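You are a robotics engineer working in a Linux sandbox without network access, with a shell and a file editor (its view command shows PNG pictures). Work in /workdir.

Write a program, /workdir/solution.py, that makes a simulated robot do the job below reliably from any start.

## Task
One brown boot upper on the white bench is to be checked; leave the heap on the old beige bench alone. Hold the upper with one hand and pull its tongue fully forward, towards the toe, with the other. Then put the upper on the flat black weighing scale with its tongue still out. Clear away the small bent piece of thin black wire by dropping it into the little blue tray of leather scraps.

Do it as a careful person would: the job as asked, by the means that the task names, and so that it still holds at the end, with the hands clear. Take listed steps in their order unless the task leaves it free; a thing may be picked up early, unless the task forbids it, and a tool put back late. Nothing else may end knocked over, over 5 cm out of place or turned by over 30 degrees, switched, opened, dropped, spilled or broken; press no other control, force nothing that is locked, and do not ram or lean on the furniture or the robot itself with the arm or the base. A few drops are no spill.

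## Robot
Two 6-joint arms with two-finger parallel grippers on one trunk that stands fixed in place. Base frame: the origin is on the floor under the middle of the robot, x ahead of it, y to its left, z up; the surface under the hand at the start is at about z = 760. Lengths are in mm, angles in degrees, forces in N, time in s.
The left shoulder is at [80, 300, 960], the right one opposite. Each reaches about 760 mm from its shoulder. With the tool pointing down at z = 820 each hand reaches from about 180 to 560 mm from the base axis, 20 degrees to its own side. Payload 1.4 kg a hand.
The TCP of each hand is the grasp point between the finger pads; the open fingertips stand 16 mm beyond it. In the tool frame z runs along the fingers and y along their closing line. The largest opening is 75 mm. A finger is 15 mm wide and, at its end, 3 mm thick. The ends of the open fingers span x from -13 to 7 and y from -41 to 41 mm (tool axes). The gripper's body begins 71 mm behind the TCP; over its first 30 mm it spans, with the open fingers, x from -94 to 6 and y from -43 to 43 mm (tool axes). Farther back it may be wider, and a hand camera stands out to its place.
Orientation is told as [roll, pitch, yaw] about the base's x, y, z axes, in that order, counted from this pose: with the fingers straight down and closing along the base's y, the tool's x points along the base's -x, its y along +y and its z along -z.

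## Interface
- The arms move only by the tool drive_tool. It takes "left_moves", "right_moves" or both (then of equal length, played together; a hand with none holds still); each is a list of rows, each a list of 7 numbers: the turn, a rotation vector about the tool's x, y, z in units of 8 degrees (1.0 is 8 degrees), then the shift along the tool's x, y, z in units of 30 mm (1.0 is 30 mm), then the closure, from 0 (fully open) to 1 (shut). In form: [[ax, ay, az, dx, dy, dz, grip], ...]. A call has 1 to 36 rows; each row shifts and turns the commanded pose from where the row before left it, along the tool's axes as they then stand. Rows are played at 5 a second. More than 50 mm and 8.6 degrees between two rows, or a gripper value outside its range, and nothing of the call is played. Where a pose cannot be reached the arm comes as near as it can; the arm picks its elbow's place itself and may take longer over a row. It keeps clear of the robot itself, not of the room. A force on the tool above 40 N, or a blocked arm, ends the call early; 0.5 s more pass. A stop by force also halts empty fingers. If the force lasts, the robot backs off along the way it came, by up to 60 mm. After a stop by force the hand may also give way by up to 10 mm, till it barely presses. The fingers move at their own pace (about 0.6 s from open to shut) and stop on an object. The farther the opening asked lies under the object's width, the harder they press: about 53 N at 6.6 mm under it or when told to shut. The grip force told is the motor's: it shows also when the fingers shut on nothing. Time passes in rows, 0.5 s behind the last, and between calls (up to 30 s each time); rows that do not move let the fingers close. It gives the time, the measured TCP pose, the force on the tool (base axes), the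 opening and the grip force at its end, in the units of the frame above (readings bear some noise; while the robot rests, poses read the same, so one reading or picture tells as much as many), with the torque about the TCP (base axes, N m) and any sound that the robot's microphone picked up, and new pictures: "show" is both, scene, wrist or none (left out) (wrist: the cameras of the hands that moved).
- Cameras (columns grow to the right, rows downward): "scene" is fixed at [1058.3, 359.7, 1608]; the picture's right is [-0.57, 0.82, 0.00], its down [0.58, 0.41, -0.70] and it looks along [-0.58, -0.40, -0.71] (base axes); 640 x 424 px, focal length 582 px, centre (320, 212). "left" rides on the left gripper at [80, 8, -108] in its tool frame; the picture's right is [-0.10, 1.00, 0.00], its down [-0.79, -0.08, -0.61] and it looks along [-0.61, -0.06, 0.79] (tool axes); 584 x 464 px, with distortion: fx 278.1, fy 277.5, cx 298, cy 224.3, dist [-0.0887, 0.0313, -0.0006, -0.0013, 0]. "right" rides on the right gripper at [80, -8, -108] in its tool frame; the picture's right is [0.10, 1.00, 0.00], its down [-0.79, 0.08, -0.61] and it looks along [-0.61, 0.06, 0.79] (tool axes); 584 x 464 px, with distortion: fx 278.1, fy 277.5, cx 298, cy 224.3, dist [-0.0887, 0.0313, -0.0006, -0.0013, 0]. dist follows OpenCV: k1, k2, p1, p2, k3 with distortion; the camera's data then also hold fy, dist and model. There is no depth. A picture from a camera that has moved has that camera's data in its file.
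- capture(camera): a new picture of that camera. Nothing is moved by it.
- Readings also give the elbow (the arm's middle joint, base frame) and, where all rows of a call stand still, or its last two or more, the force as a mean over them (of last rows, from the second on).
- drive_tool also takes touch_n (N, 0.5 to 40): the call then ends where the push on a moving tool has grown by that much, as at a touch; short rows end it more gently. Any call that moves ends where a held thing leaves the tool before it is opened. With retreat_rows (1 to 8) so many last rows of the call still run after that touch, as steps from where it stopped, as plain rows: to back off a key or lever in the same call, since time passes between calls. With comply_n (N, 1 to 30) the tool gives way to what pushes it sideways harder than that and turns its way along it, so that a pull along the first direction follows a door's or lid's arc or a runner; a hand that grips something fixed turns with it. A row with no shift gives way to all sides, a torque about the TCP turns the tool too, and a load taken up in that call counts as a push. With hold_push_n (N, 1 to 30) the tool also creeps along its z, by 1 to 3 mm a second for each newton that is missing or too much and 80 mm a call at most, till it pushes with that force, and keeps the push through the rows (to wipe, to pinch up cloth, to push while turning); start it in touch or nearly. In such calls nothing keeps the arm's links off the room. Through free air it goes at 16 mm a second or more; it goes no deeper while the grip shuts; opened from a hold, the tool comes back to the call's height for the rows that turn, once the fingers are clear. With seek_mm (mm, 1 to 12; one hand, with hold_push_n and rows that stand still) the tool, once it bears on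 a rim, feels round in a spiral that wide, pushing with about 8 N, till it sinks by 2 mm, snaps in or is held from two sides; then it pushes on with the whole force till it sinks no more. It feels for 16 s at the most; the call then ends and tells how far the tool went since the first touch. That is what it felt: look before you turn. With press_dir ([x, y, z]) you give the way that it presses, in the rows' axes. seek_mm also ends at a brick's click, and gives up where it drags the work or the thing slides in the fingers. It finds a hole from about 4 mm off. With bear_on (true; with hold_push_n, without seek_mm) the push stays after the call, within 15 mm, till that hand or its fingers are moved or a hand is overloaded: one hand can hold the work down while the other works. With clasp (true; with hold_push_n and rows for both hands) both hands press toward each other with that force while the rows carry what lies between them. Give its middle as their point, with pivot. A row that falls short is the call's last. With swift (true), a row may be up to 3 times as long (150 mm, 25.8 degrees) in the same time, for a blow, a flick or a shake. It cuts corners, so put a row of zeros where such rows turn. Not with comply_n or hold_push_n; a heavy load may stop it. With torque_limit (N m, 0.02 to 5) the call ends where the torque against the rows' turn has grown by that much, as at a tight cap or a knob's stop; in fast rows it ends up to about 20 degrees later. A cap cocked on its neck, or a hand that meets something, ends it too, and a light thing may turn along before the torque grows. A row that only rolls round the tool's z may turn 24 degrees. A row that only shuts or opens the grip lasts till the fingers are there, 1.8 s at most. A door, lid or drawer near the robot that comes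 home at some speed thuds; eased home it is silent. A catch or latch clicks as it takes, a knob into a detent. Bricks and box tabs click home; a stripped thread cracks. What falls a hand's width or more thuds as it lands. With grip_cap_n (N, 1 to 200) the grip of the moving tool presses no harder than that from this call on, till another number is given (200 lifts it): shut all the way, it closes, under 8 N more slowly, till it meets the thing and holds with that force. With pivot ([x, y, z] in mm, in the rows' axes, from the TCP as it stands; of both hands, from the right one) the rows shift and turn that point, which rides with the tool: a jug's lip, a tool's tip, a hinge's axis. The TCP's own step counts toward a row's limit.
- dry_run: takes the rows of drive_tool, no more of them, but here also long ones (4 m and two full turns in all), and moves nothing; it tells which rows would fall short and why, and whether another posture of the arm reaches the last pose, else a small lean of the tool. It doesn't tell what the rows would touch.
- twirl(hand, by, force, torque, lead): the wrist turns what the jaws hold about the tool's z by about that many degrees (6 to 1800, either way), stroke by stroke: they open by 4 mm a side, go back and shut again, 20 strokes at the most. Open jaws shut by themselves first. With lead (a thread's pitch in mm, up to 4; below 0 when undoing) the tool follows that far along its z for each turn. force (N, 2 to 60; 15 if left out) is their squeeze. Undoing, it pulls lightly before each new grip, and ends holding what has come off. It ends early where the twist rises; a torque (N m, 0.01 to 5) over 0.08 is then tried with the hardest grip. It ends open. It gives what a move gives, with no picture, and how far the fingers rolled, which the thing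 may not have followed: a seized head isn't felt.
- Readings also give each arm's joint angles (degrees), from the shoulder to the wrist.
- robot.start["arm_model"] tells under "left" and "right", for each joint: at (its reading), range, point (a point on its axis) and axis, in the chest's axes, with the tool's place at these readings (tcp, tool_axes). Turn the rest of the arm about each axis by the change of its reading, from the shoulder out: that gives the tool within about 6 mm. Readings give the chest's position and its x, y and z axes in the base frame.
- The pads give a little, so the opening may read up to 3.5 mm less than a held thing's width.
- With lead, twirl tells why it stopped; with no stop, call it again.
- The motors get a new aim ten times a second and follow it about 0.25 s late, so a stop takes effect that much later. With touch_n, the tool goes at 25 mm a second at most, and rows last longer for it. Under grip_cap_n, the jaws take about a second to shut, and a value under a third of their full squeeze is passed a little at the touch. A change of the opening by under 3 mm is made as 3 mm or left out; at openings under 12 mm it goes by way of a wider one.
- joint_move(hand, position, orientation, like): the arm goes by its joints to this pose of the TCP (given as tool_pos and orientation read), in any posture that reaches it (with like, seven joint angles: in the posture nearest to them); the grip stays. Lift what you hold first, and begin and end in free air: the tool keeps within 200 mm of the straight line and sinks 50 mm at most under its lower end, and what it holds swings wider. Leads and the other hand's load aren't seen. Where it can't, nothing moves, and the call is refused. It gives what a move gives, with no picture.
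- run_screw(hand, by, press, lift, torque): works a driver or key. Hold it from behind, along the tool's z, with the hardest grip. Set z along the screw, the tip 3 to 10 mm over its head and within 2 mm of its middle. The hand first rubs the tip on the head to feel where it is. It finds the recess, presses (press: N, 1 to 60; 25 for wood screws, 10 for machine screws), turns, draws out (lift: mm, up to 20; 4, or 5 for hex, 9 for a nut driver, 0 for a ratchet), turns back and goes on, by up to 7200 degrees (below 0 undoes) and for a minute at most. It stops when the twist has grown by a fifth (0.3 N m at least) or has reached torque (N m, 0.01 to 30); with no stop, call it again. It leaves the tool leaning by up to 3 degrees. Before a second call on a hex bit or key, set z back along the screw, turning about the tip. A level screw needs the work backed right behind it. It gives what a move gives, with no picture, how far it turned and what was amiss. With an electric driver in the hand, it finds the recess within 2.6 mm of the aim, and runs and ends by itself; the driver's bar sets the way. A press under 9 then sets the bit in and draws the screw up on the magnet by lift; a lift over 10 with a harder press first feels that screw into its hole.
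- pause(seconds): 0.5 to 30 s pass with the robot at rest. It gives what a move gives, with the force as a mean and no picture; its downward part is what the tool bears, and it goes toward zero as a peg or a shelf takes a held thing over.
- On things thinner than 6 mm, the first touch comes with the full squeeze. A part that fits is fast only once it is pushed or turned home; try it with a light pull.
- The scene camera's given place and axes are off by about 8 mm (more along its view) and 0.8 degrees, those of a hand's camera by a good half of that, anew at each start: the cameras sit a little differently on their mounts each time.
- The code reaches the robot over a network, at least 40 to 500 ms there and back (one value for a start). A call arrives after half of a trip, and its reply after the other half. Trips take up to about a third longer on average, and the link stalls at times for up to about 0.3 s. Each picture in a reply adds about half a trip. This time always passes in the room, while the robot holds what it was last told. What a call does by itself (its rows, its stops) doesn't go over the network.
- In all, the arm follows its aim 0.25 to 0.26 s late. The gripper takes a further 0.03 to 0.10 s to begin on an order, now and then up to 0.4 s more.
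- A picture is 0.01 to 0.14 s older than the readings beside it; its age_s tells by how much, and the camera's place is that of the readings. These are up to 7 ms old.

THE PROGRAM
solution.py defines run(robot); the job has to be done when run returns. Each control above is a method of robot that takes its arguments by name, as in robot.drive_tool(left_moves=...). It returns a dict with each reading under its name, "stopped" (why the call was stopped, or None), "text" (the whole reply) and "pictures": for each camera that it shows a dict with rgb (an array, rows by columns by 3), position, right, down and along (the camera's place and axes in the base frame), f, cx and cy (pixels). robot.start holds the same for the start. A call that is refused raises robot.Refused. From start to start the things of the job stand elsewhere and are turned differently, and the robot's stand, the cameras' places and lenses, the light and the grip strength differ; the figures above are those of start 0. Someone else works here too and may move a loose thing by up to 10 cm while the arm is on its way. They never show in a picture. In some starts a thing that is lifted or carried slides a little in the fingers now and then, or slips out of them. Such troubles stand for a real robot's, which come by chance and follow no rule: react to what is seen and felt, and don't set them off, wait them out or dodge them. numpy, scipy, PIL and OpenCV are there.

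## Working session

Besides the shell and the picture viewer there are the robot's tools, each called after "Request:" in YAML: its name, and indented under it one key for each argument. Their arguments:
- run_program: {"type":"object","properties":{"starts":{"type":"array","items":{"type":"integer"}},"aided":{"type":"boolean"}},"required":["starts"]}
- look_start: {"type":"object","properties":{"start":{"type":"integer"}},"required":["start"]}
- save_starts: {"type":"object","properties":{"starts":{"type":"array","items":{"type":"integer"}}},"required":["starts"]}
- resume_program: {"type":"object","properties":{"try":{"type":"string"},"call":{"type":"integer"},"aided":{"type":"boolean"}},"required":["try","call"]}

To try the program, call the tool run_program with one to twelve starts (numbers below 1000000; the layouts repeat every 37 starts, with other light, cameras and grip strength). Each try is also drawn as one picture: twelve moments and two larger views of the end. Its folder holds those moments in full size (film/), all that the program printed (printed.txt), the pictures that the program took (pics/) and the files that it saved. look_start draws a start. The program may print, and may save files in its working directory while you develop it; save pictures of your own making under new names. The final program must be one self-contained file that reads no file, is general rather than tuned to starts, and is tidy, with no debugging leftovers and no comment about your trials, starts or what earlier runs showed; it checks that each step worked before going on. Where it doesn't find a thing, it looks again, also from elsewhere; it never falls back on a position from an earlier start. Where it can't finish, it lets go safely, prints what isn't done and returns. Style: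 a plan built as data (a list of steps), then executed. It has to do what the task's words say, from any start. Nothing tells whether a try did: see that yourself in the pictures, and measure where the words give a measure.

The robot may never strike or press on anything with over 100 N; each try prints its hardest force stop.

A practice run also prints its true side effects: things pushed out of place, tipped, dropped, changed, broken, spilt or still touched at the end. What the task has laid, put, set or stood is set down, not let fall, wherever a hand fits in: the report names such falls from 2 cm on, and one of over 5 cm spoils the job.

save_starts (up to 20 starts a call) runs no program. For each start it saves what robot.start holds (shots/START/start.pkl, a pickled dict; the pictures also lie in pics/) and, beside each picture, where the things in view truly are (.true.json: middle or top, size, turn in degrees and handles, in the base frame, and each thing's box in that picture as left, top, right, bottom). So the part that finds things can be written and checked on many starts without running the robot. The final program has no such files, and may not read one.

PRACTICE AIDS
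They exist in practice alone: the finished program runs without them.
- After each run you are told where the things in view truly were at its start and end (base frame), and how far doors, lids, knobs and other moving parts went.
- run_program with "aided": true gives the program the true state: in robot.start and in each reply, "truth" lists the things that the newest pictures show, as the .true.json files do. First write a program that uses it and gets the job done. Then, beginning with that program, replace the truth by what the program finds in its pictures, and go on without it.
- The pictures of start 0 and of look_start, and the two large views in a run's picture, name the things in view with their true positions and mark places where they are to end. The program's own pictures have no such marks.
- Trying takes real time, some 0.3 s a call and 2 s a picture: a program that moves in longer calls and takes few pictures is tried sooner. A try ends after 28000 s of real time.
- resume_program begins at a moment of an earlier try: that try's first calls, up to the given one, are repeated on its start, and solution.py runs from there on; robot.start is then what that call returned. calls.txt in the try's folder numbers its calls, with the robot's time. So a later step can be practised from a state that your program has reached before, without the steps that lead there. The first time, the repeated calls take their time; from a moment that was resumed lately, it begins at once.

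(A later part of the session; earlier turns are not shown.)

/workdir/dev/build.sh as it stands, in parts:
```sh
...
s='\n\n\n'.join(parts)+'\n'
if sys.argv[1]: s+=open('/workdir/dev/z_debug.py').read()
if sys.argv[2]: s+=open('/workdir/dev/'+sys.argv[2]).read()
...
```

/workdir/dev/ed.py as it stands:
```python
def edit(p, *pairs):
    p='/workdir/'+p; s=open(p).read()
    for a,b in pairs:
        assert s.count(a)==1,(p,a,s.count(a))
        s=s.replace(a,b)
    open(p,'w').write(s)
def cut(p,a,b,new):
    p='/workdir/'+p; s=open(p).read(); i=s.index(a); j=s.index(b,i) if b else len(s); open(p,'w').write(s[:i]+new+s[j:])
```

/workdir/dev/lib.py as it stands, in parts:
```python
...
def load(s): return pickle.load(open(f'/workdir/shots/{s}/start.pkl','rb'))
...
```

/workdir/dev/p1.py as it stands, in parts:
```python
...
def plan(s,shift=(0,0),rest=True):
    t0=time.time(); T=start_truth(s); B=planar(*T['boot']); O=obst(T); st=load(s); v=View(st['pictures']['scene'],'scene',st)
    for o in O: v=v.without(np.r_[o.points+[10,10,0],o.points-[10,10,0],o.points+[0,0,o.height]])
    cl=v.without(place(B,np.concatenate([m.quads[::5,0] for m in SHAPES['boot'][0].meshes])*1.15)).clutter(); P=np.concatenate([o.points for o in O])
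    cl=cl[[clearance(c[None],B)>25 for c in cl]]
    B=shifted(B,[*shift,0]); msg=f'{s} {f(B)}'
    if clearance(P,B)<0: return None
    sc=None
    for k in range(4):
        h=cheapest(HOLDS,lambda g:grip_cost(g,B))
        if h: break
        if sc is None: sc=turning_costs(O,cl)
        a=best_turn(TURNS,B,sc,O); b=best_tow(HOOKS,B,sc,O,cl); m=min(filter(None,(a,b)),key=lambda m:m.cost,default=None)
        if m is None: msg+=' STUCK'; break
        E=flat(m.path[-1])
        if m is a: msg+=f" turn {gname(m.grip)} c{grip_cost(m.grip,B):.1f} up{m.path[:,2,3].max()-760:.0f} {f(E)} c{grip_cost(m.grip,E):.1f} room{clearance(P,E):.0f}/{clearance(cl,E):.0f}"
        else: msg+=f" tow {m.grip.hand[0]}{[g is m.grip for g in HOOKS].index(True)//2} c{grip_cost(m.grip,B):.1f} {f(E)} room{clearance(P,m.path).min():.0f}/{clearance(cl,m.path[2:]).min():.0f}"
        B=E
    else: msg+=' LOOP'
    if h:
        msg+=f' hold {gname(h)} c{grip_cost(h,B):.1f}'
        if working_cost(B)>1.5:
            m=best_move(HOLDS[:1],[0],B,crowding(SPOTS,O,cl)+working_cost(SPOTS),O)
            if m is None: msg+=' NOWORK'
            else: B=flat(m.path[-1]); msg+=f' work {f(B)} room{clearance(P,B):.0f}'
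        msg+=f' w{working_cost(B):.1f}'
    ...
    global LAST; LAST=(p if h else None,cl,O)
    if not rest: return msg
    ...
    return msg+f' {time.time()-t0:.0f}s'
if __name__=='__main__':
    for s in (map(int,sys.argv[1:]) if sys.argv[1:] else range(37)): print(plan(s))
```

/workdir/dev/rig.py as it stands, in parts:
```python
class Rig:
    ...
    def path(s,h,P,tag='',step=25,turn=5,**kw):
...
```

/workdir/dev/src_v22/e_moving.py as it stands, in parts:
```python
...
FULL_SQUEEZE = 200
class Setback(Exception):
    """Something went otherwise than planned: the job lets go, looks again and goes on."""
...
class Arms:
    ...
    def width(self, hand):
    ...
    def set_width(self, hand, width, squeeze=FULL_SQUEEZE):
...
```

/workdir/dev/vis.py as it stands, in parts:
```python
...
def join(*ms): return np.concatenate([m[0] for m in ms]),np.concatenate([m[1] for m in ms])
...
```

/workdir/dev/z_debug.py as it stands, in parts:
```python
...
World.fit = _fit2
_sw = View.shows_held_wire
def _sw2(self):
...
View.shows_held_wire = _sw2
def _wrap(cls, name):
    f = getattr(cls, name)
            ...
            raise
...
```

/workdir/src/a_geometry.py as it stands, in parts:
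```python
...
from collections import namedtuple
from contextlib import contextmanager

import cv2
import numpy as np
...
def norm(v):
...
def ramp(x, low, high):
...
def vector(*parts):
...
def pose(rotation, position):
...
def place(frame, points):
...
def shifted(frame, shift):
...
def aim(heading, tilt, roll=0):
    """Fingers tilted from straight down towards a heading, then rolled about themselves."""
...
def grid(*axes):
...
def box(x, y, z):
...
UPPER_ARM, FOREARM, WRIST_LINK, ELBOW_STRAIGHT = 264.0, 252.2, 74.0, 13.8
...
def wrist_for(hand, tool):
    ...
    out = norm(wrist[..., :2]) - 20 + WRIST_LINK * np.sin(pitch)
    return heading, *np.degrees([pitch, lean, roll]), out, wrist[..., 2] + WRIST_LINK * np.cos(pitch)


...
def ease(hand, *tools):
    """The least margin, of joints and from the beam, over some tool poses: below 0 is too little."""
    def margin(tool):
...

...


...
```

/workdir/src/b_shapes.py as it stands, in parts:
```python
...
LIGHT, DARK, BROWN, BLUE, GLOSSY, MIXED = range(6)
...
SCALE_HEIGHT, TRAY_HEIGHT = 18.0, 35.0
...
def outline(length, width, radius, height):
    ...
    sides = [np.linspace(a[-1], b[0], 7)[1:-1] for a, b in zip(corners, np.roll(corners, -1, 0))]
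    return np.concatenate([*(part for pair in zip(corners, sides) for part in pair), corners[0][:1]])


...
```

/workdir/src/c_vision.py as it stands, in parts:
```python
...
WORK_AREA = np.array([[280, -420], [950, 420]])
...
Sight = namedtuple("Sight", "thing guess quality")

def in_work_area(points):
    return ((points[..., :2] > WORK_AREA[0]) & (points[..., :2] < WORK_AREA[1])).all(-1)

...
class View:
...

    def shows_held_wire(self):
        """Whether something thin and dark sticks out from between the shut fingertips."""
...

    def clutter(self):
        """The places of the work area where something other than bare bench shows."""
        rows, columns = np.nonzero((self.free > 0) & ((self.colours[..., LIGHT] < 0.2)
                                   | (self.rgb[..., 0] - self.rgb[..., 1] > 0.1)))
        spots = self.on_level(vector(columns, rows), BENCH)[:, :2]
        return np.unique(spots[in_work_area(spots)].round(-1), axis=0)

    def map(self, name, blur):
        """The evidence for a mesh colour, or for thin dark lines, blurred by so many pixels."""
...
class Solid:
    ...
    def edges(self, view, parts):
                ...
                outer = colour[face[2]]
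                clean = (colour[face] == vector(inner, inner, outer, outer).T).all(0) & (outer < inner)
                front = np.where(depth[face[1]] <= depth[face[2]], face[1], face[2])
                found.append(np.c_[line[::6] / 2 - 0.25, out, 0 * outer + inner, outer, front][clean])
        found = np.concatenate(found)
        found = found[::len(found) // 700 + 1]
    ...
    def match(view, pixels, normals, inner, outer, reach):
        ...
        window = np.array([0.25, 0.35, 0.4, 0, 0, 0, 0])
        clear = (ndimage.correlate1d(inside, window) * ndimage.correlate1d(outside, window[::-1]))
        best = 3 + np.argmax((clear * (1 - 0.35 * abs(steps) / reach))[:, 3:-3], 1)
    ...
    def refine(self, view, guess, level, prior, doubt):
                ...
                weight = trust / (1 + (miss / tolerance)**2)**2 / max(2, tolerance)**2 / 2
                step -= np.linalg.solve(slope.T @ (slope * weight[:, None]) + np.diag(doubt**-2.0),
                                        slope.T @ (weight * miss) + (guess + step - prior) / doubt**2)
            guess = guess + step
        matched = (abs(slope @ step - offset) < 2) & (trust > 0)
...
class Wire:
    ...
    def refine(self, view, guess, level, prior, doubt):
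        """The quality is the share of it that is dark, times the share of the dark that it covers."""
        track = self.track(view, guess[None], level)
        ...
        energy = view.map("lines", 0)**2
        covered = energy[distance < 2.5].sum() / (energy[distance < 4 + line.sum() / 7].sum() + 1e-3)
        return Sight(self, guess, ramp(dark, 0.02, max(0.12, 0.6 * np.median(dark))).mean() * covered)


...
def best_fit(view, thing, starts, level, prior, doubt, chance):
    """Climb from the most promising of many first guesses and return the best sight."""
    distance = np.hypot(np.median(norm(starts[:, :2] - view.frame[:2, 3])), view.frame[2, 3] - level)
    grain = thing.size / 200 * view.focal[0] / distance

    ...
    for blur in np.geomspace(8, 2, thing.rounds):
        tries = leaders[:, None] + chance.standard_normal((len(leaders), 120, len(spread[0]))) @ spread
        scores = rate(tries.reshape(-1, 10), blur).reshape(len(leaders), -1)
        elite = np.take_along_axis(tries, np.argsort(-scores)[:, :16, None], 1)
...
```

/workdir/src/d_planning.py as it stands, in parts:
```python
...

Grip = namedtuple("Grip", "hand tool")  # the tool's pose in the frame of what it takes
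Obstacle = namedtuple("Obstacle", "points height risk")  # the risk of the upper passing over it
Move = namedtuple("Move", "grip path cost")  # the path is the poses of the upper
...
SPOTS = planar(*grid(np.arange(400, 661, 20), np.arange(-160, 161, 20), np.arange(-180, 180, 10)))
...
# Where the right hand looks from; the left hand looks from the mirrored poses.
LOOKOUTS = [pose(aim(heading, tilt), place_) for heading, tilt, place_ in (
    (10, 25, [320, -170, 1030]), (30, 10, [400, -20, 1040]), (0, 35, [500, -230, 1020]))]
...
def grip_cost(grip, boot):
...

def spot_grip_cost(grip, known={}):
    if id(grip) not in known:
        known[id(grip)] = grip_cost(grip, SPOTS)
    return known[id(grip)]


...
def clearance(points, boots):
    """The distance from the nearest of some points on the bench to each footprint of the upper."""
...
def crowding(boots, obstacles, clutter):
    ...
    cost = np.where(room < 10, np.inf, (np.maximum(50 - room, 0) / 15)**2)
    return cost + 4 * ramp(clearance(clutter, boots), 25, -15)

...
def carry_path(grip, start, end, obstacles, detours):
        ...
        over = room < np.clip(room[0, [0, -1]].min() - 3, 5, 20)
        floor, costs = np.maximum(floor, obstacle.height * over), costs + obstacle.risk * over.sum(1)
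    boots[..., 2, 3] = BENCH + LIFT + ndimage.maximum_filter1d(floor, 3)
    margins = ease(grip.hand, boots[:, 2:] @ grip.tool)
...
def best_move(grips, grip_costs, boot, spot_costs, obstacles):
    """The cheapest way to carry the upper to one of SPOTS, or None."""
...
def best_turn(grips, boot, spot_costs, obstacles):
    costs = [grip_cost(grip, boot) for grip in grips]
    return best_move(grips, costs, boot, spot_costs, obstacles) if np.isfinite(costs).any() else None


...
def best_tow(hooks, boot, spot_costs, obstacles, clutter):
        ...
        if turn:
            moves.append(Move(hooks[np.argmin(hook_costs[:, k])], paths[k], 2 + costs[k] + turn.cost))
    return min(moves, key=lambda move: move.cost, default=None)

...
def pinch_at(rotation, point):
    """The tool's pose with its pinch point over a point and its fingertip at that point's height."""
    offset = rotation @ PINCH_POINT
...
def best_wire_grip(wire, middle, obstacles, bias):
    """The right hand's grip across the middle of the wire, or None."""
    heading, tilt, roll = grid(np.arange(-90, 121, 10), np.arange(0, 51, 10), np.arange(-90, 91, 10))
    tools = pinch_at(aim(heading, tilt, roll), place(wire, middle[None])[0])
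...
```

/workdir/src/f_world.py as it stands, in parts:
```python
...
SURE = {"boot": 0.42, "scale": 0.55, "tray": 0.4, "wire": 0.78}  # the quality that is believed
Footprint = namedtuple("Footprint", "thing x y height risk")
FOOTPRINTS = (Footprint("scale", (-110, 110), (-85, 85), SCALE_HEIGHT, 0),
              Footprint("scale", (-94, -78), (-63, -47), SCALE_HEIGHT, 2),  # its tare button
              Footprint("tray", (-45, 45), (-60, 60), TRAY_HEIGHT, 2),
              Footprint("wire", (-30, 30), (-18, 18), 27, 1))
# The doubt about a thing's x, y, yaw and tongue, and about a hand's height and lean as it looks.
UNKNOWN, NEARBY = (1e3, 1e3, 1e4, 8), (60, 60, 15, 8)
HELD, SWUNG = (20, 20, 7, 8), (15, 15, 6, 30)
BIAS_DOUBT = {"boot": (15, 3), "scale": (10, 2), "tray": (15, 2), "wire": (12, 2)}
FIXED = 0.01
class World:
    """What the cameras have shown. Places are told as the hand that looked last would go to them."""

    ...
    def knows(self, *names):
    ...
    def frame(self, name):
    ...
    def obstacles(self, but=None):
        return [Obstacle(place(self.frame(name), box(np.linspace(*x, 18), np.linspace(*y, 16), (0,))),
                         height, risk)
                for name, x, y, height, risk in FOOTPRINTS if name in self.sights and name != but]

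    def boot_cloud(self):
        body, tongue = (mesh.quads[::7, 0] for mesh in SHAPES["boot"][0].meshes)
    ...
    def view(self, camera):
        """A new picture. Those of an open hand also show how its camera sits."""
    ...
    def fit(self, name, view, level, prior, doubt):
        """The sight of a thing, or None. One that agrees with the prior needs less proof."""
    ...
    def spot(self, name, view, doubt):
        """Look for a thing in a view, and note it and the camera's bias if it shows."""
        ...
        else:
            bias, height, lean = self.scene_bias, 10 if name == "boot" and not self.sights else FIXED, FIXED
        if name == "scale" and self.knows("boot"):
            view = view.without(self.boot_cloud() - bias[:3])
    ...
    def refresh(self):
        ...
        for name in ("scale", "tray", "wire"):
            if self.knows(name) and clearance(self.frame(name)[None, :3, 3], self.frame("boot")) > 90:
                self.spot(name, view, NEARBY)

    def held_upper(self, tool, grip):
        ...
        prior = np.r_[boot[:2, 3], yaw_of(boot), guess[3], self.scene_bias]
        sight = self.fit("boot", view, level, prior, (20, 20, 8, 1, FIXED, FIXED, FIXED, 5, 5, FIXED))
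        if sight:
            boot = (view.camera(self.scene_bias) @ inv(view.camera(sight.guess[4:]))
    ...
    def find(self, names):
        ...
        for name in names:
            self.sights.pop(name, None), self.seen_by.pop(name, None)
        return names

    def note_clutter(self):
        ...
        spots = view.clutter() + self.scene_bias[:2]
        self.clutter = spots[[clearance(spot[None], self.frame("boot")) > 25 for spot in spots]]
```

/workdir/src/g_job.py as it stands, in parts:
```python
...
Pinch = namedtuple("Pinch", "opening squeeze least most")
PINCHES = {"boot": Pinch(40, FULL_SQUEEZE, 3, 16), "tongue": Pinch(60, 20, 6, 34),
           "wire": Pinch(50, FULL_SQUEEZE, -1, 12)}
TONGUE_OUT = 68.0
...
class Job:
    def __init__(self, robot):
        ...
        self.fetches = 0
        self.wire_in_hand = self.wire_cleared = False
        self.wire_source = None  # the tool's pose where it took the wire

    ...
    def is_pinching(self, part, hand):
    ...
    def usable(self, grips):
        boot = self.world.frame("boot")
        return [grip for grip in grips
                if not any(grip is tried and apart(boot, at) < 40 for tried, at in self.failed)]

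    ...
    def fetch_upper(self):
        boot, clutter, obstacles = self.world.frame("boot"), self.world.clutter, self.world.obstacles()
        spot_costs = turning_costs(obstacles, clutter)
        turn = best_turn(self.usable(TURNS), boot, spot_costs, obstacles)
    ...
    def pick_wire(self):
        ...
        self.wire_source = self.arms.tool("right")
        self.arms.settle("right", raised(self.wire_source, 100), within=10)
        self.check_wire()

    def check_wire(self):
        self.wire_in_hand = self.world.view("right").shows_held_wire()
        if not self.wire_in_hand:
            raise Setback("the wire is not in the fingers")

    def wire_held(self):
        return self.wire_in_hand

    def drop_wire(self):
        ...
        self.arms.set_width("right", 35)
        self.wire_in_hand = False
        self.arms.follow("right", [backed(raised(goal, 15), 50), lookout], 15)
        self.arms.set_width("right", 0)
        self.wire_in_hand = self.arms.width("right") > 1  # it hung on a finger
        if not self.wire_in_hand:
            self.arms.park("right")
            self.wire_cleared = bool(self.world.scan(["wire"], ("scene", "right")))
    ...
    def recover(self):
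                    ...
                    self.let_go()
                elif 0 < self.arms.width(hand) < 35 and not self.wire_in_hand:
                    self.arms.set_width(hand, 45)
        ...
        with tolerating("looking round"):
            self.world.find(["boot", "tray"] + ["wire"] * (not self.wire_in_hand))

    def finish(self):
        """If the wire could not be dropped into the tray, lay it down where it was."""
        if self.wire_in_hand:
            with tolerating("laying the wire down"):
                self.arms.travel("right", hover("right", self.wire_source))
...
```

View /workdir/viz/a.png

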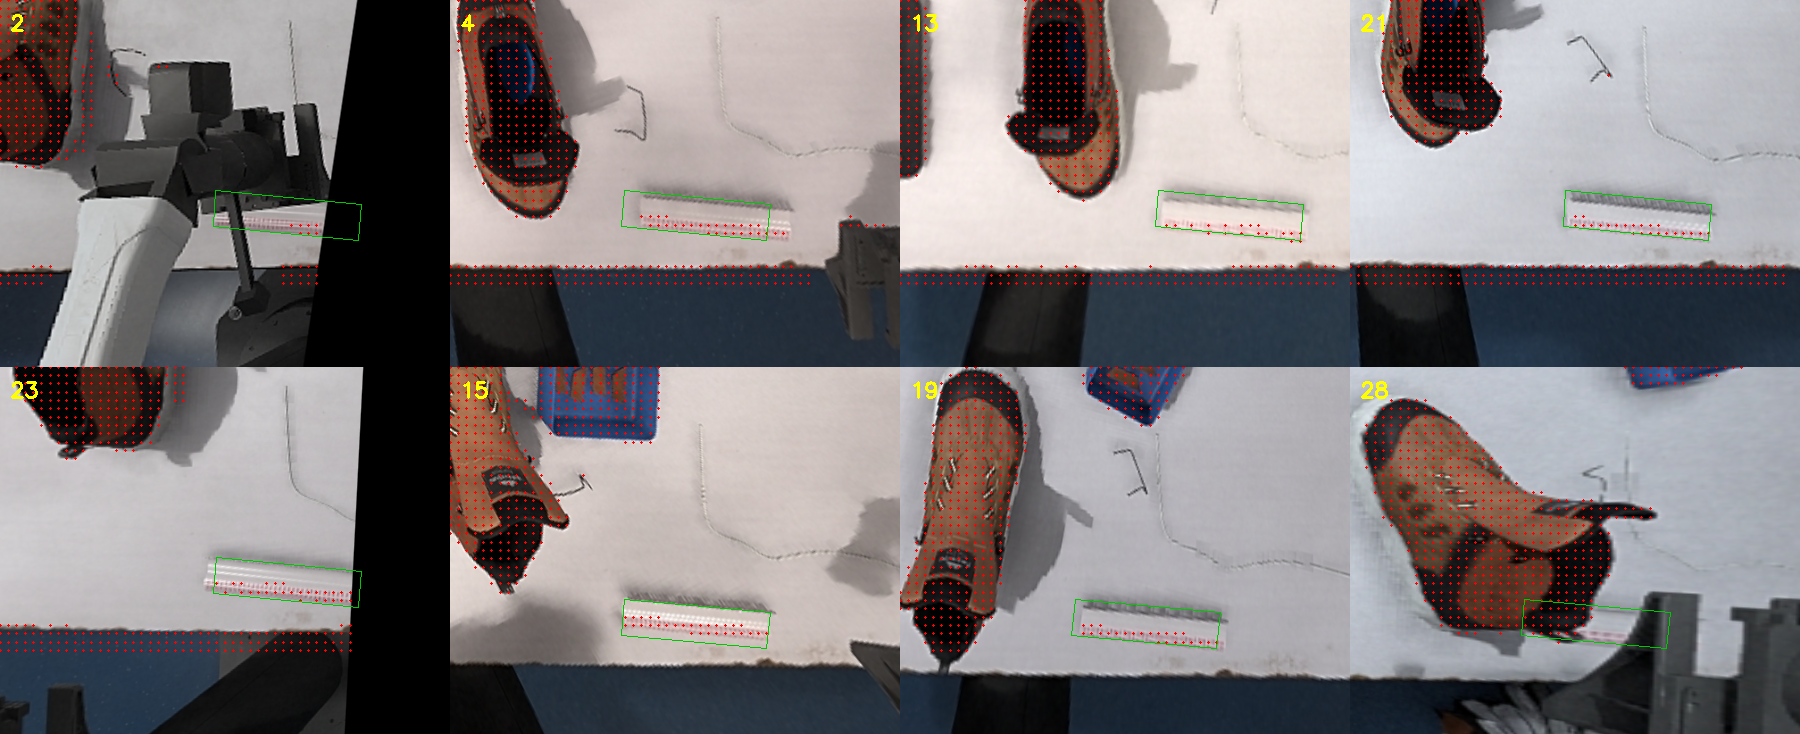

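```bash
cd /workdir/dev; export OMP_NUM_THREADS=1 OPENBLAS_NUM_THREADS=1; nproc; cp -r ../src src_v24; python - <<'E'
from ed import *
edit('dev/p1.py',
 ("    B=shifted(B,[*shift,0]); msg","    C=[np.array(t['corners'])[:,:2] for t in json.load(open(f'/workdir/shots/{s}/pics/000_scene.true.json'))['things'] if 'stick' in t['name']][0]\n    ST=np.concatenate([np.linspace(a,b,12) for a,b in zip(C,np.roll(C,1,0))])\n    B=shifted(B,[*shift,0]); msg"),
 ("room{clearance(P,E):.0f}/{clearance(cl,E):.0f}\"","room{clearance(P,E):.0f}/S{clearance(ST,E):.0f}\""),
 ("/{clearance(cl,m.path[2:]).min():.0f}\"","/S{clearance(ST,m.path[2:]).min():.0f}\""),
 ("room{clearance(P,B):.0f}'","room{clearance(P,B):.0f}/S{clearance(ST,B):.0f}'"))
E
cat > p4.py <<'E'
from p1 import *
from multiprocessing import Pool
import re
def one(s): return re.sub(r' btn.*','',plan(s,rest=False))
if __name__=='__main__':
    with Pool(4) as p:
        for m in p.map(one,range(37)): print(m)
E
time python p4.py > /tmp/plan_a.txt; cat /tmp/plan_a.txt
```

```text
1
0 (667,-35,11) hold l+62 c2.4 work (580,-60,-50) room58/S229 w0.0
1 (498,23,-171) tow r0 c0.0 (399,-63,-150) room81/S-26 turn r+-31 c0.0 up30 (400,-60,-80) c0.0 room101/S59 hold l+58 c0.0 w0.0
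2 (571,49,-2) hold l+58 c0.0 work (440,-140,-30) room50/S-16 w0.0
3 (724,-94,-175) tow r7 c0.4 (414,-27,168) room26/S133 turn r+-31 c0.0 up30 (400,-80,-70) c0.0 room54/S44 hold l+58 c0.0 w0.0
4 (516,48,-171) tow l0 c0.0 (465,68,178) room54/S97 turn l--31 c0.7 up57 (400,40,70) c0.1 room38/S4 turn r+62 c0.0 up30 (460,40,-20) c0.0 room45/S107 hold l+58 c0.0 w0.3
5 (596,17,0) hold l+58 c0.0 work (600,0,-50) room48/S282 w0.1
6 (494,79,-13) hold l+58 c0.0 work (400,-120,-70) room48/S13 w0.0
7 (664,33,3) hold l+58 c0.0 work (420,0,-20) room59/S155 w0.0
8 (568,-128,71) turn r+50 c0.0 up30 (540,-120,-40) c0.0 room79/S176 hold l+58 c0.0 w0.1
9 (467,34,-1) hold l+58 c0.0 work (400,0,-20) room51/S113 w0.0
10 (471,41,-2) hold l+58 c0.0 work (500,20,-30) room47/S203 w0.0
11 (688,9,15) hold l+62 c2.3 work (600,-60,-70) room42/S267 w0.0
12 (494,14,5) hold l+58 c0.0 work (440,20,-20) room53/S164 w0.0
13 (543,-102,-177) tow r0 c0.0 (469,-126,-170) room62/S9 turn r+-31 c0.1 up30 (440,-140,-90) c0.0 room66/S-7 hold l+58 c0.0 w0.0
14 (661,-80,-5) hold l+62 c0.8 work (420,-40,-20) room34/S146 w0.0
15 (582,103,7) hold l+58 c0.0 work (400,120,-20) room30/S178 w0.0
16 (591,8,169) tow l0 c0.0 (415,-64,-164) room43/S23 turn r+-31 c0.0 up30 (400,-80,-80) c0.0 room53/S64 hold l+58 c0.0 w0.0
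17 (681,-22,22) turn r+62 c0.0 up30 (500,-40,-30) c0.0 room51/S187 hold l+58 c0.0 w0.0
18 (541,-18,179) tow l0 c0.0 (408,-53,-170) room53/S81 turn r+-18 c1.3 up57 (420,-40,-40) c0.6 room37/S124 hold l+58 c0.0 w0.0
19 (499,21,-8) hold l+58 c0.0 work (480,20,-30) room46/S125 w0.0
20 (583,-26,-171) tow r0 c0.0 (407,-4,176) room26/S96 turn r--31 c0.9 up57 (400,40,-50) c1.7 room34/S119 hold l+58 c0.0 w0.0
21 (610,13,176) tow l1 c0.0 (461,-69,-159) room40/S-1 turn r--31 c0.9 up30 (420,-40,-80) c0.0 room47/S-3 hold l+58 c0.0 w0.0
22 (524,5,-13) hold l+58 c0.0 work (480,-20,-30) room52/S159 w0.0
23 (662,-72,-4) hold l+62 c0.6 work (540,-60,-40) room55/S116 w0.0
24 (493,-25,168) tow l1 c0.0 (395,-31,177) room75/S92 turn r+-31 c0.0 up30 (400,-20,-50) c0.7 room45/S155 hold l+58 c0.0 w0.0
25 (557,-56,170) tow r0 c0.0 (436,-106,-169) room85/S55 turn r--31 c0.0 up30 (440,-100,-90) c0.0 room76/S142 hold l+58 c0.0 w0.0
26 (459,10,-10) hold l+58 c0.0 work (440,0,-20) room50/S127 w0.0
27 (579,27,-5) hold l+58 c0.0 work (500,20,-30) room47/S161 w0.0
28 (447,38,21) hold l+58 c1.2 work (440,40,-20) room52/S117 w0.0
29 (662,-55,-176) tow r2 c0.0 (403,-73,-176) room53/S70 turn r--31 c0.0 up30 (400,-40,-70) c0.0 room41/S67 hold l+58 c0.0 w0.0
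30 (594,-4,-2) hold l+58 c0.0 work (440,0,-20) room51/S143 w0.0
31 (504,20,168) tow l2 c0.0 (399,-18,-173) room37/S70 turn r--31 c0.2 up48 (400,20,-70) c0.6 room39/S74 hold l+58 c0.0 w0.0
32 (481,-34,177) tow l0 c0.0 (416,-69,-169) room73/S57 turn r--31 c0.0 up30 (400,-160,-90) c0.0 room40/S102 hold l+58 c0.0 w0.2
33 (599,-33,165) tow l1 c0.0 (402,-38,179) room52/S64 turn r+-18 c1.1 up57 (400,-20,-30) c1.0 room46/S94 hold l+58 c0.0 w0.0
34 (568,-9,178) tow l1 c0.0 (391,22,172) room38/S136 turn l--18 c1.5 up48 (400,0,30) c1.1 room23/S61 turn r-50 c0.0 up30 (420,0,-10) c0.0 room37/S123 hold l+58 c0.0 w0.9
35 (562,21,-3) hold l+58 c0.0 work (440,0,-20) room51/S143 w0.0
36 (462,-70,100) turn r-38 c0.0 up30 (440,-60,-20) c0.0 room108/S118 hold l+58 c0.0 w0.0
real	0m30.020s
user	0m54.264s
sys	0m1.252s
```

```bash
cd /workdir/dev; export OMP_NUM_THREADS=1 OPENBLAS_NUM_THREADS=1; python - <<'E'
from ed import *
edit('src/d_planning.py',("    return cost + 4 * ramp(clearance(clutter, boots), 25, -15)","    return cost + 5 * ramp(clearance(clutter, boots), 70, -10)**2"))
E
python p4.py > /tmp/plan_b.txt; diff /tmp/plan_a.txt /tmp/plan_b.txt | grep '^>' 
```

```text
> 0 (667,-35,11) hold l+62 c2.4 work (540,-80,-40) room45/S169 w0.0
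> 4 (516,48,-171) tow l0 c0.0 (465,68,178) room54/S97 turn l+-31 c1.4 up30 (420,40,-120) c1.0 room38/S13 turn l+25 c0.8 up57 (500,60,-40) c0.0 room44/S143 hold l+58 c0.0 w0.0
> 6 (494,79,-13) hold l+58 c0.0 work (400,60,-10) room43/S169 w0.2
> 13 (543,-102,-177) tow r0 c0.0 (469,-126,-170) room62/S9 turn r--31 c0.2 up30 (480,-140,-90) c0.1 room66/S33 hold l+58 c0.0 w0.0
> 21 (610,13,176) tow l1 c0.0 (461,-69,-159) room40/S-1 turn r--31 c0.9 up30 (420,-20,-80) c0.2 room50/S10 hold l+58 c0.0 w0.0
> 34 (568,-9,178) tow l1 c0.0 (391,22,172) room38/S136 turn l--18 c1.5 up48 (400,0,30) c1.1 room23/S61 turn r+38 c0.0 up30 (420,0,10) c0.0 room52/S92 hold l+58 c0.1 work (400,20,-10) room38/S140 w0.1
```

```bash
cd /workdir/dev; export OMP_NUM_THREADS=1 OPENBLAS_NUM_THREADS=1; python - <<'E'
from ed import *
edit('src/c_vision.py',("""def in_work_area(points):
    return ((points[..., :2] > WORK_AREA[0]) & (points[..., :2] < WORK_AREA[1])).all(-1)""",
"""def in_work_area(points, margin=0):
    low, high = WORK_AREA[0] - margin, WORK_AREA[1] + margin
    return ((points[..., :2] > low) & (points[..., :2] < high)).all(-1)"""),
("spots[in_work_area(spots)].round(-1), axis=0)\n\n    def map","spots[in_work_area(spots, 50)].round(-1), axis=0)\n\n    def map"))
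E
python p4.py > /tmp/plan_c.txt; diff /tmp/plan_b.txt /tmp/plan_c.txt | grep '^>' 
```

```text
> 1 (498,23,-171) tow r0 c0.0 (413,-50,-152) room81/S-11 turn r--31 c0.0 up30 (420,-60,-80) c0.0 room94/S79 hold l+58 c0.0 w0.0
> 3 (724,-94,-175) tow r7 c0.4 (433,-32,169) room26/S133 turn r+-31 c0.3 up30 (440,-120,-90) c0.0 room47/S42 hold l+58 c0.0 w0.0
> 6 (494,79,-13) hold l+58 c0.0 work (400,-100,-70) room41/S19 w0.0
> 9 (467,34,-1) hold l+58 c0.0 work (400,-60,-70) room42/S33 w0.0
> 15 (582,103,7) hold l+58 c0.0 work (440,120,-20) room26/S192 w0.3
> 16 (591,8,169) tow l0 c0.0 (415,-64,-164) room43/S23 turn r--31 c0.0 up30 (400,-80,-80) c0.0 room53/S64 hold l+58 c0.0 w0.0
> 20 (583,-26,-171) tow r0 c0.0 (424,-29,-177) room25/S68 turn r--31 c0.7 up57 (400,40,-60) c1.5 room27/S103 hold l+58 c0.0 w0.0
> 26 (459,10,-10) hold l+58 c0.0 work (460,-20,-30) room45/S124 w0.0
> 28 (447,38,21) hold l+58 c1.2 work (460,20,-30) room52/S114 w0.0
> 29 (662,-55,-176) tow r2 c0.0 (443,-70,-176) room53/S77 turn r+-31 c0.1 up48 (400,-40,-70) c0.1 room41/S67 hold l+58 c0.0 w0.0
> 31 (504,20,168) tow l0 c0.0 (417,-11,-175) room37/S83 turn r--31 c1.0 up48 (400,20,-70) c0.6 room39/S74 hold l+58 c0.0 w0.0
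> 33 (599,-33,165) tow l0 c0.0 (422,-37,178) room52/S68 turn r+-31 c0.0 up57 (400,0,-50) c1.4 room33/S91 hold l+58 c0.0 w0.0
> 36 (462,-70,100) turn r-38 c0.0 up30 (480,-120,-30) c0.1 room66/S91 hold l+58 c0.0 w0.0
```

```bash
cd /workdir/dev; export OMP_NUM_THREADS=1 OPENBLAS_NUM_THREADS=1; cp src_v24/c_vision.py ../src/c_vision.py; python - <<'E'
from ed import *
cut('src/c_vision.py','    def shows_held_wire','    def clutter','')
edit('src/a_geometry.py',("from contextlib import contextmanager\n","from contextlib import contextmanager\nfrom functools import lru_cache\n"))
edit('src/d_planning.py',
('''Grip = namedtuple("Grip", "hand tool")  # the tool's pose in the frame of what it takes
Obstacle''','''
class Grip:
    """A hand, and its tool's pose in the frame of what it takes."""

    def __init__(self, hand, tool):
        self.hand, self.tool = hand, tool


Obstacle'''),
('''def spot_grip_cost(grip, known={}):
    if id(grip) not in known:
        known[id(grip)] = grip_cost(grip, SPOTS)
    return known[id(grip)]
''','''@lru_cache(maxsize=None)
def spot_grip_cost(grip):
    return grip_cost(grip, SPOTS)
'''))
edit('src/g_job.py',
('"wire": Pinch(50, FULL_SQUEEZE, -1, 12)}','"wire": Pinch(50, FULL_SQUEEZE, 1, 12)}'),
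("        self.wire_in_hand = self.wire_cleared = False\n","        self.wire_cleared = False\n"),
('''within=10)
        self.check_wire()

    def check_wire(self):
        self.wire_in_hand = self.world.view("right").shows_held_wire()
        if not self.wire_in_hand:
            raise Setback("the wire is not in the fingers")

    def wire_held(self):
        return self.wire_in_hand
''','''within=10)

    def wire_held(self):
        return self.wire_source is not None and self.is_pinching("wire", "right")
'''),
('''        self.check_wire()
        self.arms.set_width("right", 35)
        self.wire_in_hand = False
''','''        if not self.wire_held():
            raise Setback("the wire slipped out")
        self.arms.set_width("right", 35)
'''),
('''        self.wire_in_hand = self.arms.width("right") > 1  # it hung on a finger
        if not self.wire_in_hand:
''','''        if not self.wire_held():  # it may have hung on a finger
'''),
("< 35 and not self.wire_in_hand:","< 35 and not (hand == \"right\" and self.wire_held()):"),
('["wire"] * (not self.wire_in_hand)','["wire"] * (not self.wire_held())'),
("        if self.wire_in_hand:\n            with","        if self.wire_held():\n            with"),
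("            self.wire_in_hand = False\n            with","            with"),
)
cut('dev/z_debug.py','_sw = View','def _wrap','')
E
grep -n "wire_in_hand\|check_wire" ../src/*.py; awk 'length>100{print FILENAME":"FNR": "length}' ../src/*.py
```

```text
../src/a_geometry.py:167: 101
../src/a_geometry.py:207: 101
../src/b_shapes.py:90: 101
../src/c_vision.py:199: 103
../src/c_vision.py:201: 102
../src/c_vision.py:242: 102
../src/c_vision.py:271: 102
../src/c_vision.py:277: 101
../src/c_vision.py:278: 102
../src/c_vision.py:291: 101
../src/c_vision.py:311: 103
../src/d_planning.py:117: 101
../src/d_planning.py:147: 101
../src/d_planning.py:175: 102
../src/d_planning.py:190: 101
../src/d_planning.py:198: 101
../src/f_world.py:20: 101
../src/f_world.py:52: 102
../src/f_world.py:93: 108
../src/f_world.py:110: 102
../src/f_world.py:118: 102
../src/g_job.py:151: 103
```

```bash
cd /workdir; python - <<'E'
import glob,pickle,numpy as np
n=0
for d in sorted(glob.glob('runs/0*')):
    try: F=pickle.load(open(d+'/fits.pkl','rb'))
    except: continue
    n+=1
    for name in ('kitchen scale pan','scrap tray','bent wire tie'):
        last=None
        for i,f in enumerate(F):
            t=f.get('truth',{}).get(name)
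            if not t: continue
            c=np.array(t.get('centre',t.get('top')))
            if last is not None and np.linalg.norm(c[:2]-last[:2])>25 and abs(c[2]-last[2])<2.5 and not(name.startswith('bent') and f['name']!='wire' and i>len(F)-4): print(d[5:],name,i,len(F),f['name'],last,c)
            last=c
print(n)
E
```

```text
016_start12 scrap tray 31 33 wire [ 544. -190.  777.] [ 506. -193.  777.]
016_start12 bent wire tie 31 33 wire [ 512. -206.  792.] [ 475. -210.  792.]
023_start112 bent wire tie 56 61 tray [ 600. -287.  872.] [ 716. -173.  871.]
023_start113 bent wire tie 38 43 tray [547. -52. 878.] [ 683. -143.  876.]
024_start114 bent wire tie 52 57 tray [ 634. -213.  874.] [ 677. -276.  875.]
36
```

```bash
cd /workdir/dev; python - <<'E'
from ed import *
edit('src/a_geometry.py',
("""    return heading, *np.degrees([pitch, lean, roll]), out, wrist[..., 2] + WRIST_LINK * np.cos(pitch)
""","""    up = wrist[..., 2] + WRIST_LINK * np.cos(pitch)
    return heading, *np.degrees([pitch, lean, roll]), out, up
"""),
('''"""The least margin, of joints and from the beam, over some tool poses: below 0 is too little."""''',
 '''"""The least margin, of joints and from the beam, over some poses: below 0 is too little."""'''))
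edit('src/b_shapes.py',
("""    return np.concatenate([*(part for pair in zip(corners, sides) for part in pair), corners[0][:1]])
""","""    parts = [part for pair in zip(corners, sides) for part in pair]
    return np.concatenate([*parts, corners[0][:1]])
"""))
edit('src/c_vision.py',
("""                clean = (colour[face] == vector(inner, inner, outer, outer).T).all(0) & (outer < inner)
                front = np.where(depth[face[1]] <= depth[face[2]], face[1], face[2])
                found.append(np.c_[line[::6] / 2 - 0.25, out, 0 * outer + inner, outer, front][clean])
""","""                sides = vector(inner, inner, outer, outer)
                clean = (colour[face] == sides.T).all(0) & (outer < inner)
                front = np.where(depth[face[1]] <= depth[face[2]], face[1], face[2])
                found.append(np.c_[line[::6] / 2 - 0.25, out, sides[:, 1:3], front][clean])
"""),
("""                step -= np.linalg.solve(slope.T @ (slope * weight[:, None]) + np.diag(doubt**-2.0),
                                        slope.T @ (weight * miss) + (guess + step - prior) / doubt**2)
""","""                stiffness = slope.T @ (slope * weight[:, None]) + np.diag(doubt**-2.0)
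                pull = slope.T @ (weight * miss) + (guess + step - prior) / doubt**2
                step -= np.linalg.solve(stiffness, pull)
"""),
('''"""The quality is the share of it that is dark, times the share of the dark that it covers."""''',
 '''"""The quality is the share of it that is dark, times the share of the dark it covers."""'''),
("""        covered = energy[distance < 2.5].sum() / (energy[distance < 4 + line.sum() / 7].sum() + 1e-3)
        return Sight(self, guess, ramp(dark, 0.02, max(0.12, 0.6 * np.median(dark))).mean() * covered)
""","""        nearby = energy[distance < 4 + line.sum() / 7].sum() + 1e-3
        shown = ramp(dark, 0.02, max(0.12, 0.6 * np.median(dark))).mean()
        return Sight(self, guess, shown * energy[distance < 2.5].sum() / nearby)
"""),
("""    distance = np.hypot(np.median(norm(starts[:, :2] - view.frame[:2, 3])), view.frame[2, 3] - level)
""","""    eye = view.frame[:3, 3]
    distance = np.hypot(np.median(norm(starts[:, :2] - eye[:2])), eye[2] - level)
"""),
("""        tries = leaders[:, None] + chance.standard_normal((len(leaders), 120, len(spread[0]))) @ spread
""","""        noise = chance.standard_normal((len(leaders), 120, len(spread[0])))
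        tries = leaders[:, None] + noise @ spread
"""),
("        clear = (ndimage.correlate1d(inside, window) * ndimage.correlate1d(outside, window[::-1]))","        clear = ndimage.correlate1d(inside, window) * ndimage.correlate1d(outside, window[::-1])"),
("""        rows, columns = np.nonzero((self.free > 0) & ((self.colours[..., LIGHT] < 0.2)
                                   | (self.rgb[..., 0] - self.rgb[..., 1] > 0.1)))
""","""        reddish = self.rgb[..., 0] - self.rgb[..., 1] > 0.1
        rows, columns = np.nonzero((self.free > 0) & (reddish | (self.colours[..., LIGHT] < 0.2)))
"""))
edit('src/d_planning.py',
("""        floor, costs = np.maximum(floor, obstacle.height * over), costs + obstacle.risk * over.sum(1)
""","""        floor = np.maximum(floor, obstacle.height * over)
        costs += obstacle.risk * over.sum(1)
"""),
("""    return best_move(grips, costs, boot, spot_costs, obstacles) if np.isfinite(costs).any() else None
""","""    if not np.isfinite(costs).any():
        return None
    return best_move(grips, costs, boot, spot_costs, obstacles)
"""),
("""            moves.append(Move(hooks[np.argmin(hook_costs[:, k])], paths[k], 2 + costs[k] + turn.cost))
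""","""            hook = hooks[np.argmin(hook_costs[:, k])]
            moves.append(Move(hook, paths[k], 2 + costs[k] + turn.cost))
"""),
('''"""The tool's pose with its pinch point over a point and its fingertip at that point's height."""''',
 '''"""The tool's pose with its pinch point over a point and its fingertip at that height."""'''),
("grid(np.arange(-90, 121, 10), np.arange(0, 51, 10), np.arange(-90, 91, 10))","grid(range(-90, 121, 10), range(0, 51, 10), range(-90, 91, 10))"),
("[pose(aim(heading, tilt), place_) for heading, tilt, place_ in (","[pose(aim(heading, tilt), position) for heading, tilt, position in ("))
edit('src/f_world.py',
('''"""What the cameras have shown. Places are told as the hand that looked last would go to them."""''',
 '''"""What the cameras have shown. Places are those to which the last hand to look would go."""'''),
("""        return [Obstacle(place(self.frame(name), box(np.linspace(*x, 18), np.linspace(*y, 16), (0,))),
                         height, risk)
                for name, x, y, height, risk in FOOTPRINTS if name in self.sights and name != but]
""","""        return [Obstacle(place(self.frame(name), points), height, risk)
                for name, points, height, risk in FOOTPRINTS if self.knows(name) and name != but]
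"""),
("""Footprint = namedtuple("Footprint", "thing x y height risk")
FOOTPRINTS = (Footprint("scale", (-110, 110), (-85, 85), SCALE_HEIGHT, 0),
              Footprint("scale", (-94, -78), (-63, -47), SCALE_HEIGHT, 2),  # its tare button
              Footprint("tray", (-45, 45), (-60, 60), TRAY_HEIGHT, 2),
              Footprint("wire", (-30, 30), (-18, 18), 27, 1))
""","""FOOTPRINTS = [(name, box(np.linspace(*x, 18), np.linspace(*y, 16), (0,)), height, risk)
              for name, x, y, height, risk in (
                  ("scale", (-110, 110), (-85, 85), SCALE_HEIGHT, 0),
                  ("scale", (-94, -78), (-63, -47), SCALE_HEIGHT, 2),  # its tare button
                  ("tray", (-45, 45), (-60, 60), TRAY_HEIGHT, 2),
                  ("wire", (-30, 30), (-18, 18), 27, 1))]
"""),
("""            bias, height, lean = self.scene_bias, 10 if name == "boot" and not self.sights else FIXED, FIXED
""","""            first = name == "boot" and not self.sights  # this sets the scene camera's height
            bias, height, lean = self.scene_bias, 10 if first else FIXED, FIXED
"""),
("""            if self.knows(name) and clearance(self.frame(name)[None, :3, 3], self.frame("boot")) > 90:
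""","""            if self.knows(name) and self.room_from_upper(self.frame(name)[:2, 3]) > 90:
"""),
("""        self.clutter = spots[[clearance(spot[None], self.frame("boot")) > 25 for spot in spots]]
""","""        self.clutter = spots[[self.room_from_upper(spot) > 25 for spot in spots]]
"""),
("""    def boot_cloud(self):""","""    def room_from_upper(self, point):
        return clearance(point[None], self.frame("boot"))

    def boot_cloud(self):"""),
("""        sight = self.fit("boot", view, level, prior, (20, 20, 8, 1, FIXED, FIXED, FIXED, 5, 5, FIXED))
""","""        sight = self.fit("boot", view, level, prior, (*CARRIED, FIXED, FIXED, FIXED, 5, 5, FIXED))
"""),
("HELD, SWUNG = (20, 20, 7, 8), (15, 15, 6, 30)","HELD, CARRIED, SWUNG = (20, 20, 7, 8), (20, 20, 8, 1), (15, 15, 6, 30)"),
("            self.sights.pop(name, None), self.seen_by.pop(name, None)\n","            self.sights.pop(name, None)\n            self.seen_by.pop(name, None)\n"))
edit('src/g_job.py',
("""        boot, clutter, obstacles = self.world.frame("boot"), self.world.clutter, self.world.obstacles()
""","""        boot = self.world.frame("boot")
        obstacles, clutter = self.world.obstacles(), self.world.clutter
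"""))
E
awk 'length>100{print FILENAME":"FNR": "length}' ../src/*.py; ./build.sh debug; cd ..; python -m pyflakes solution.py 2>&1 | head; python - <<'E'
import re,glob
s='\n'.join(open(f).read() for f in sorted(glob.glob('/workdir/src/*.py')))
names=set(re.findall(r'def (\w+)',s))|set(re.findall(r'\b([A-Z][A-Z_]{2,})\b',s))
for n in sorted(names):
    if len(re.findall(r'\b'+n+r'\b',s))<2: print('unused',n)
E
```

```text
1656 lines
python3.13: No module named pyflakes
unused CHAIN_APPROX_NONE
unused INTER_LINEAR
unused MORPH_CLOSE
unused RETR_LIST
unused TCP
unused run
```

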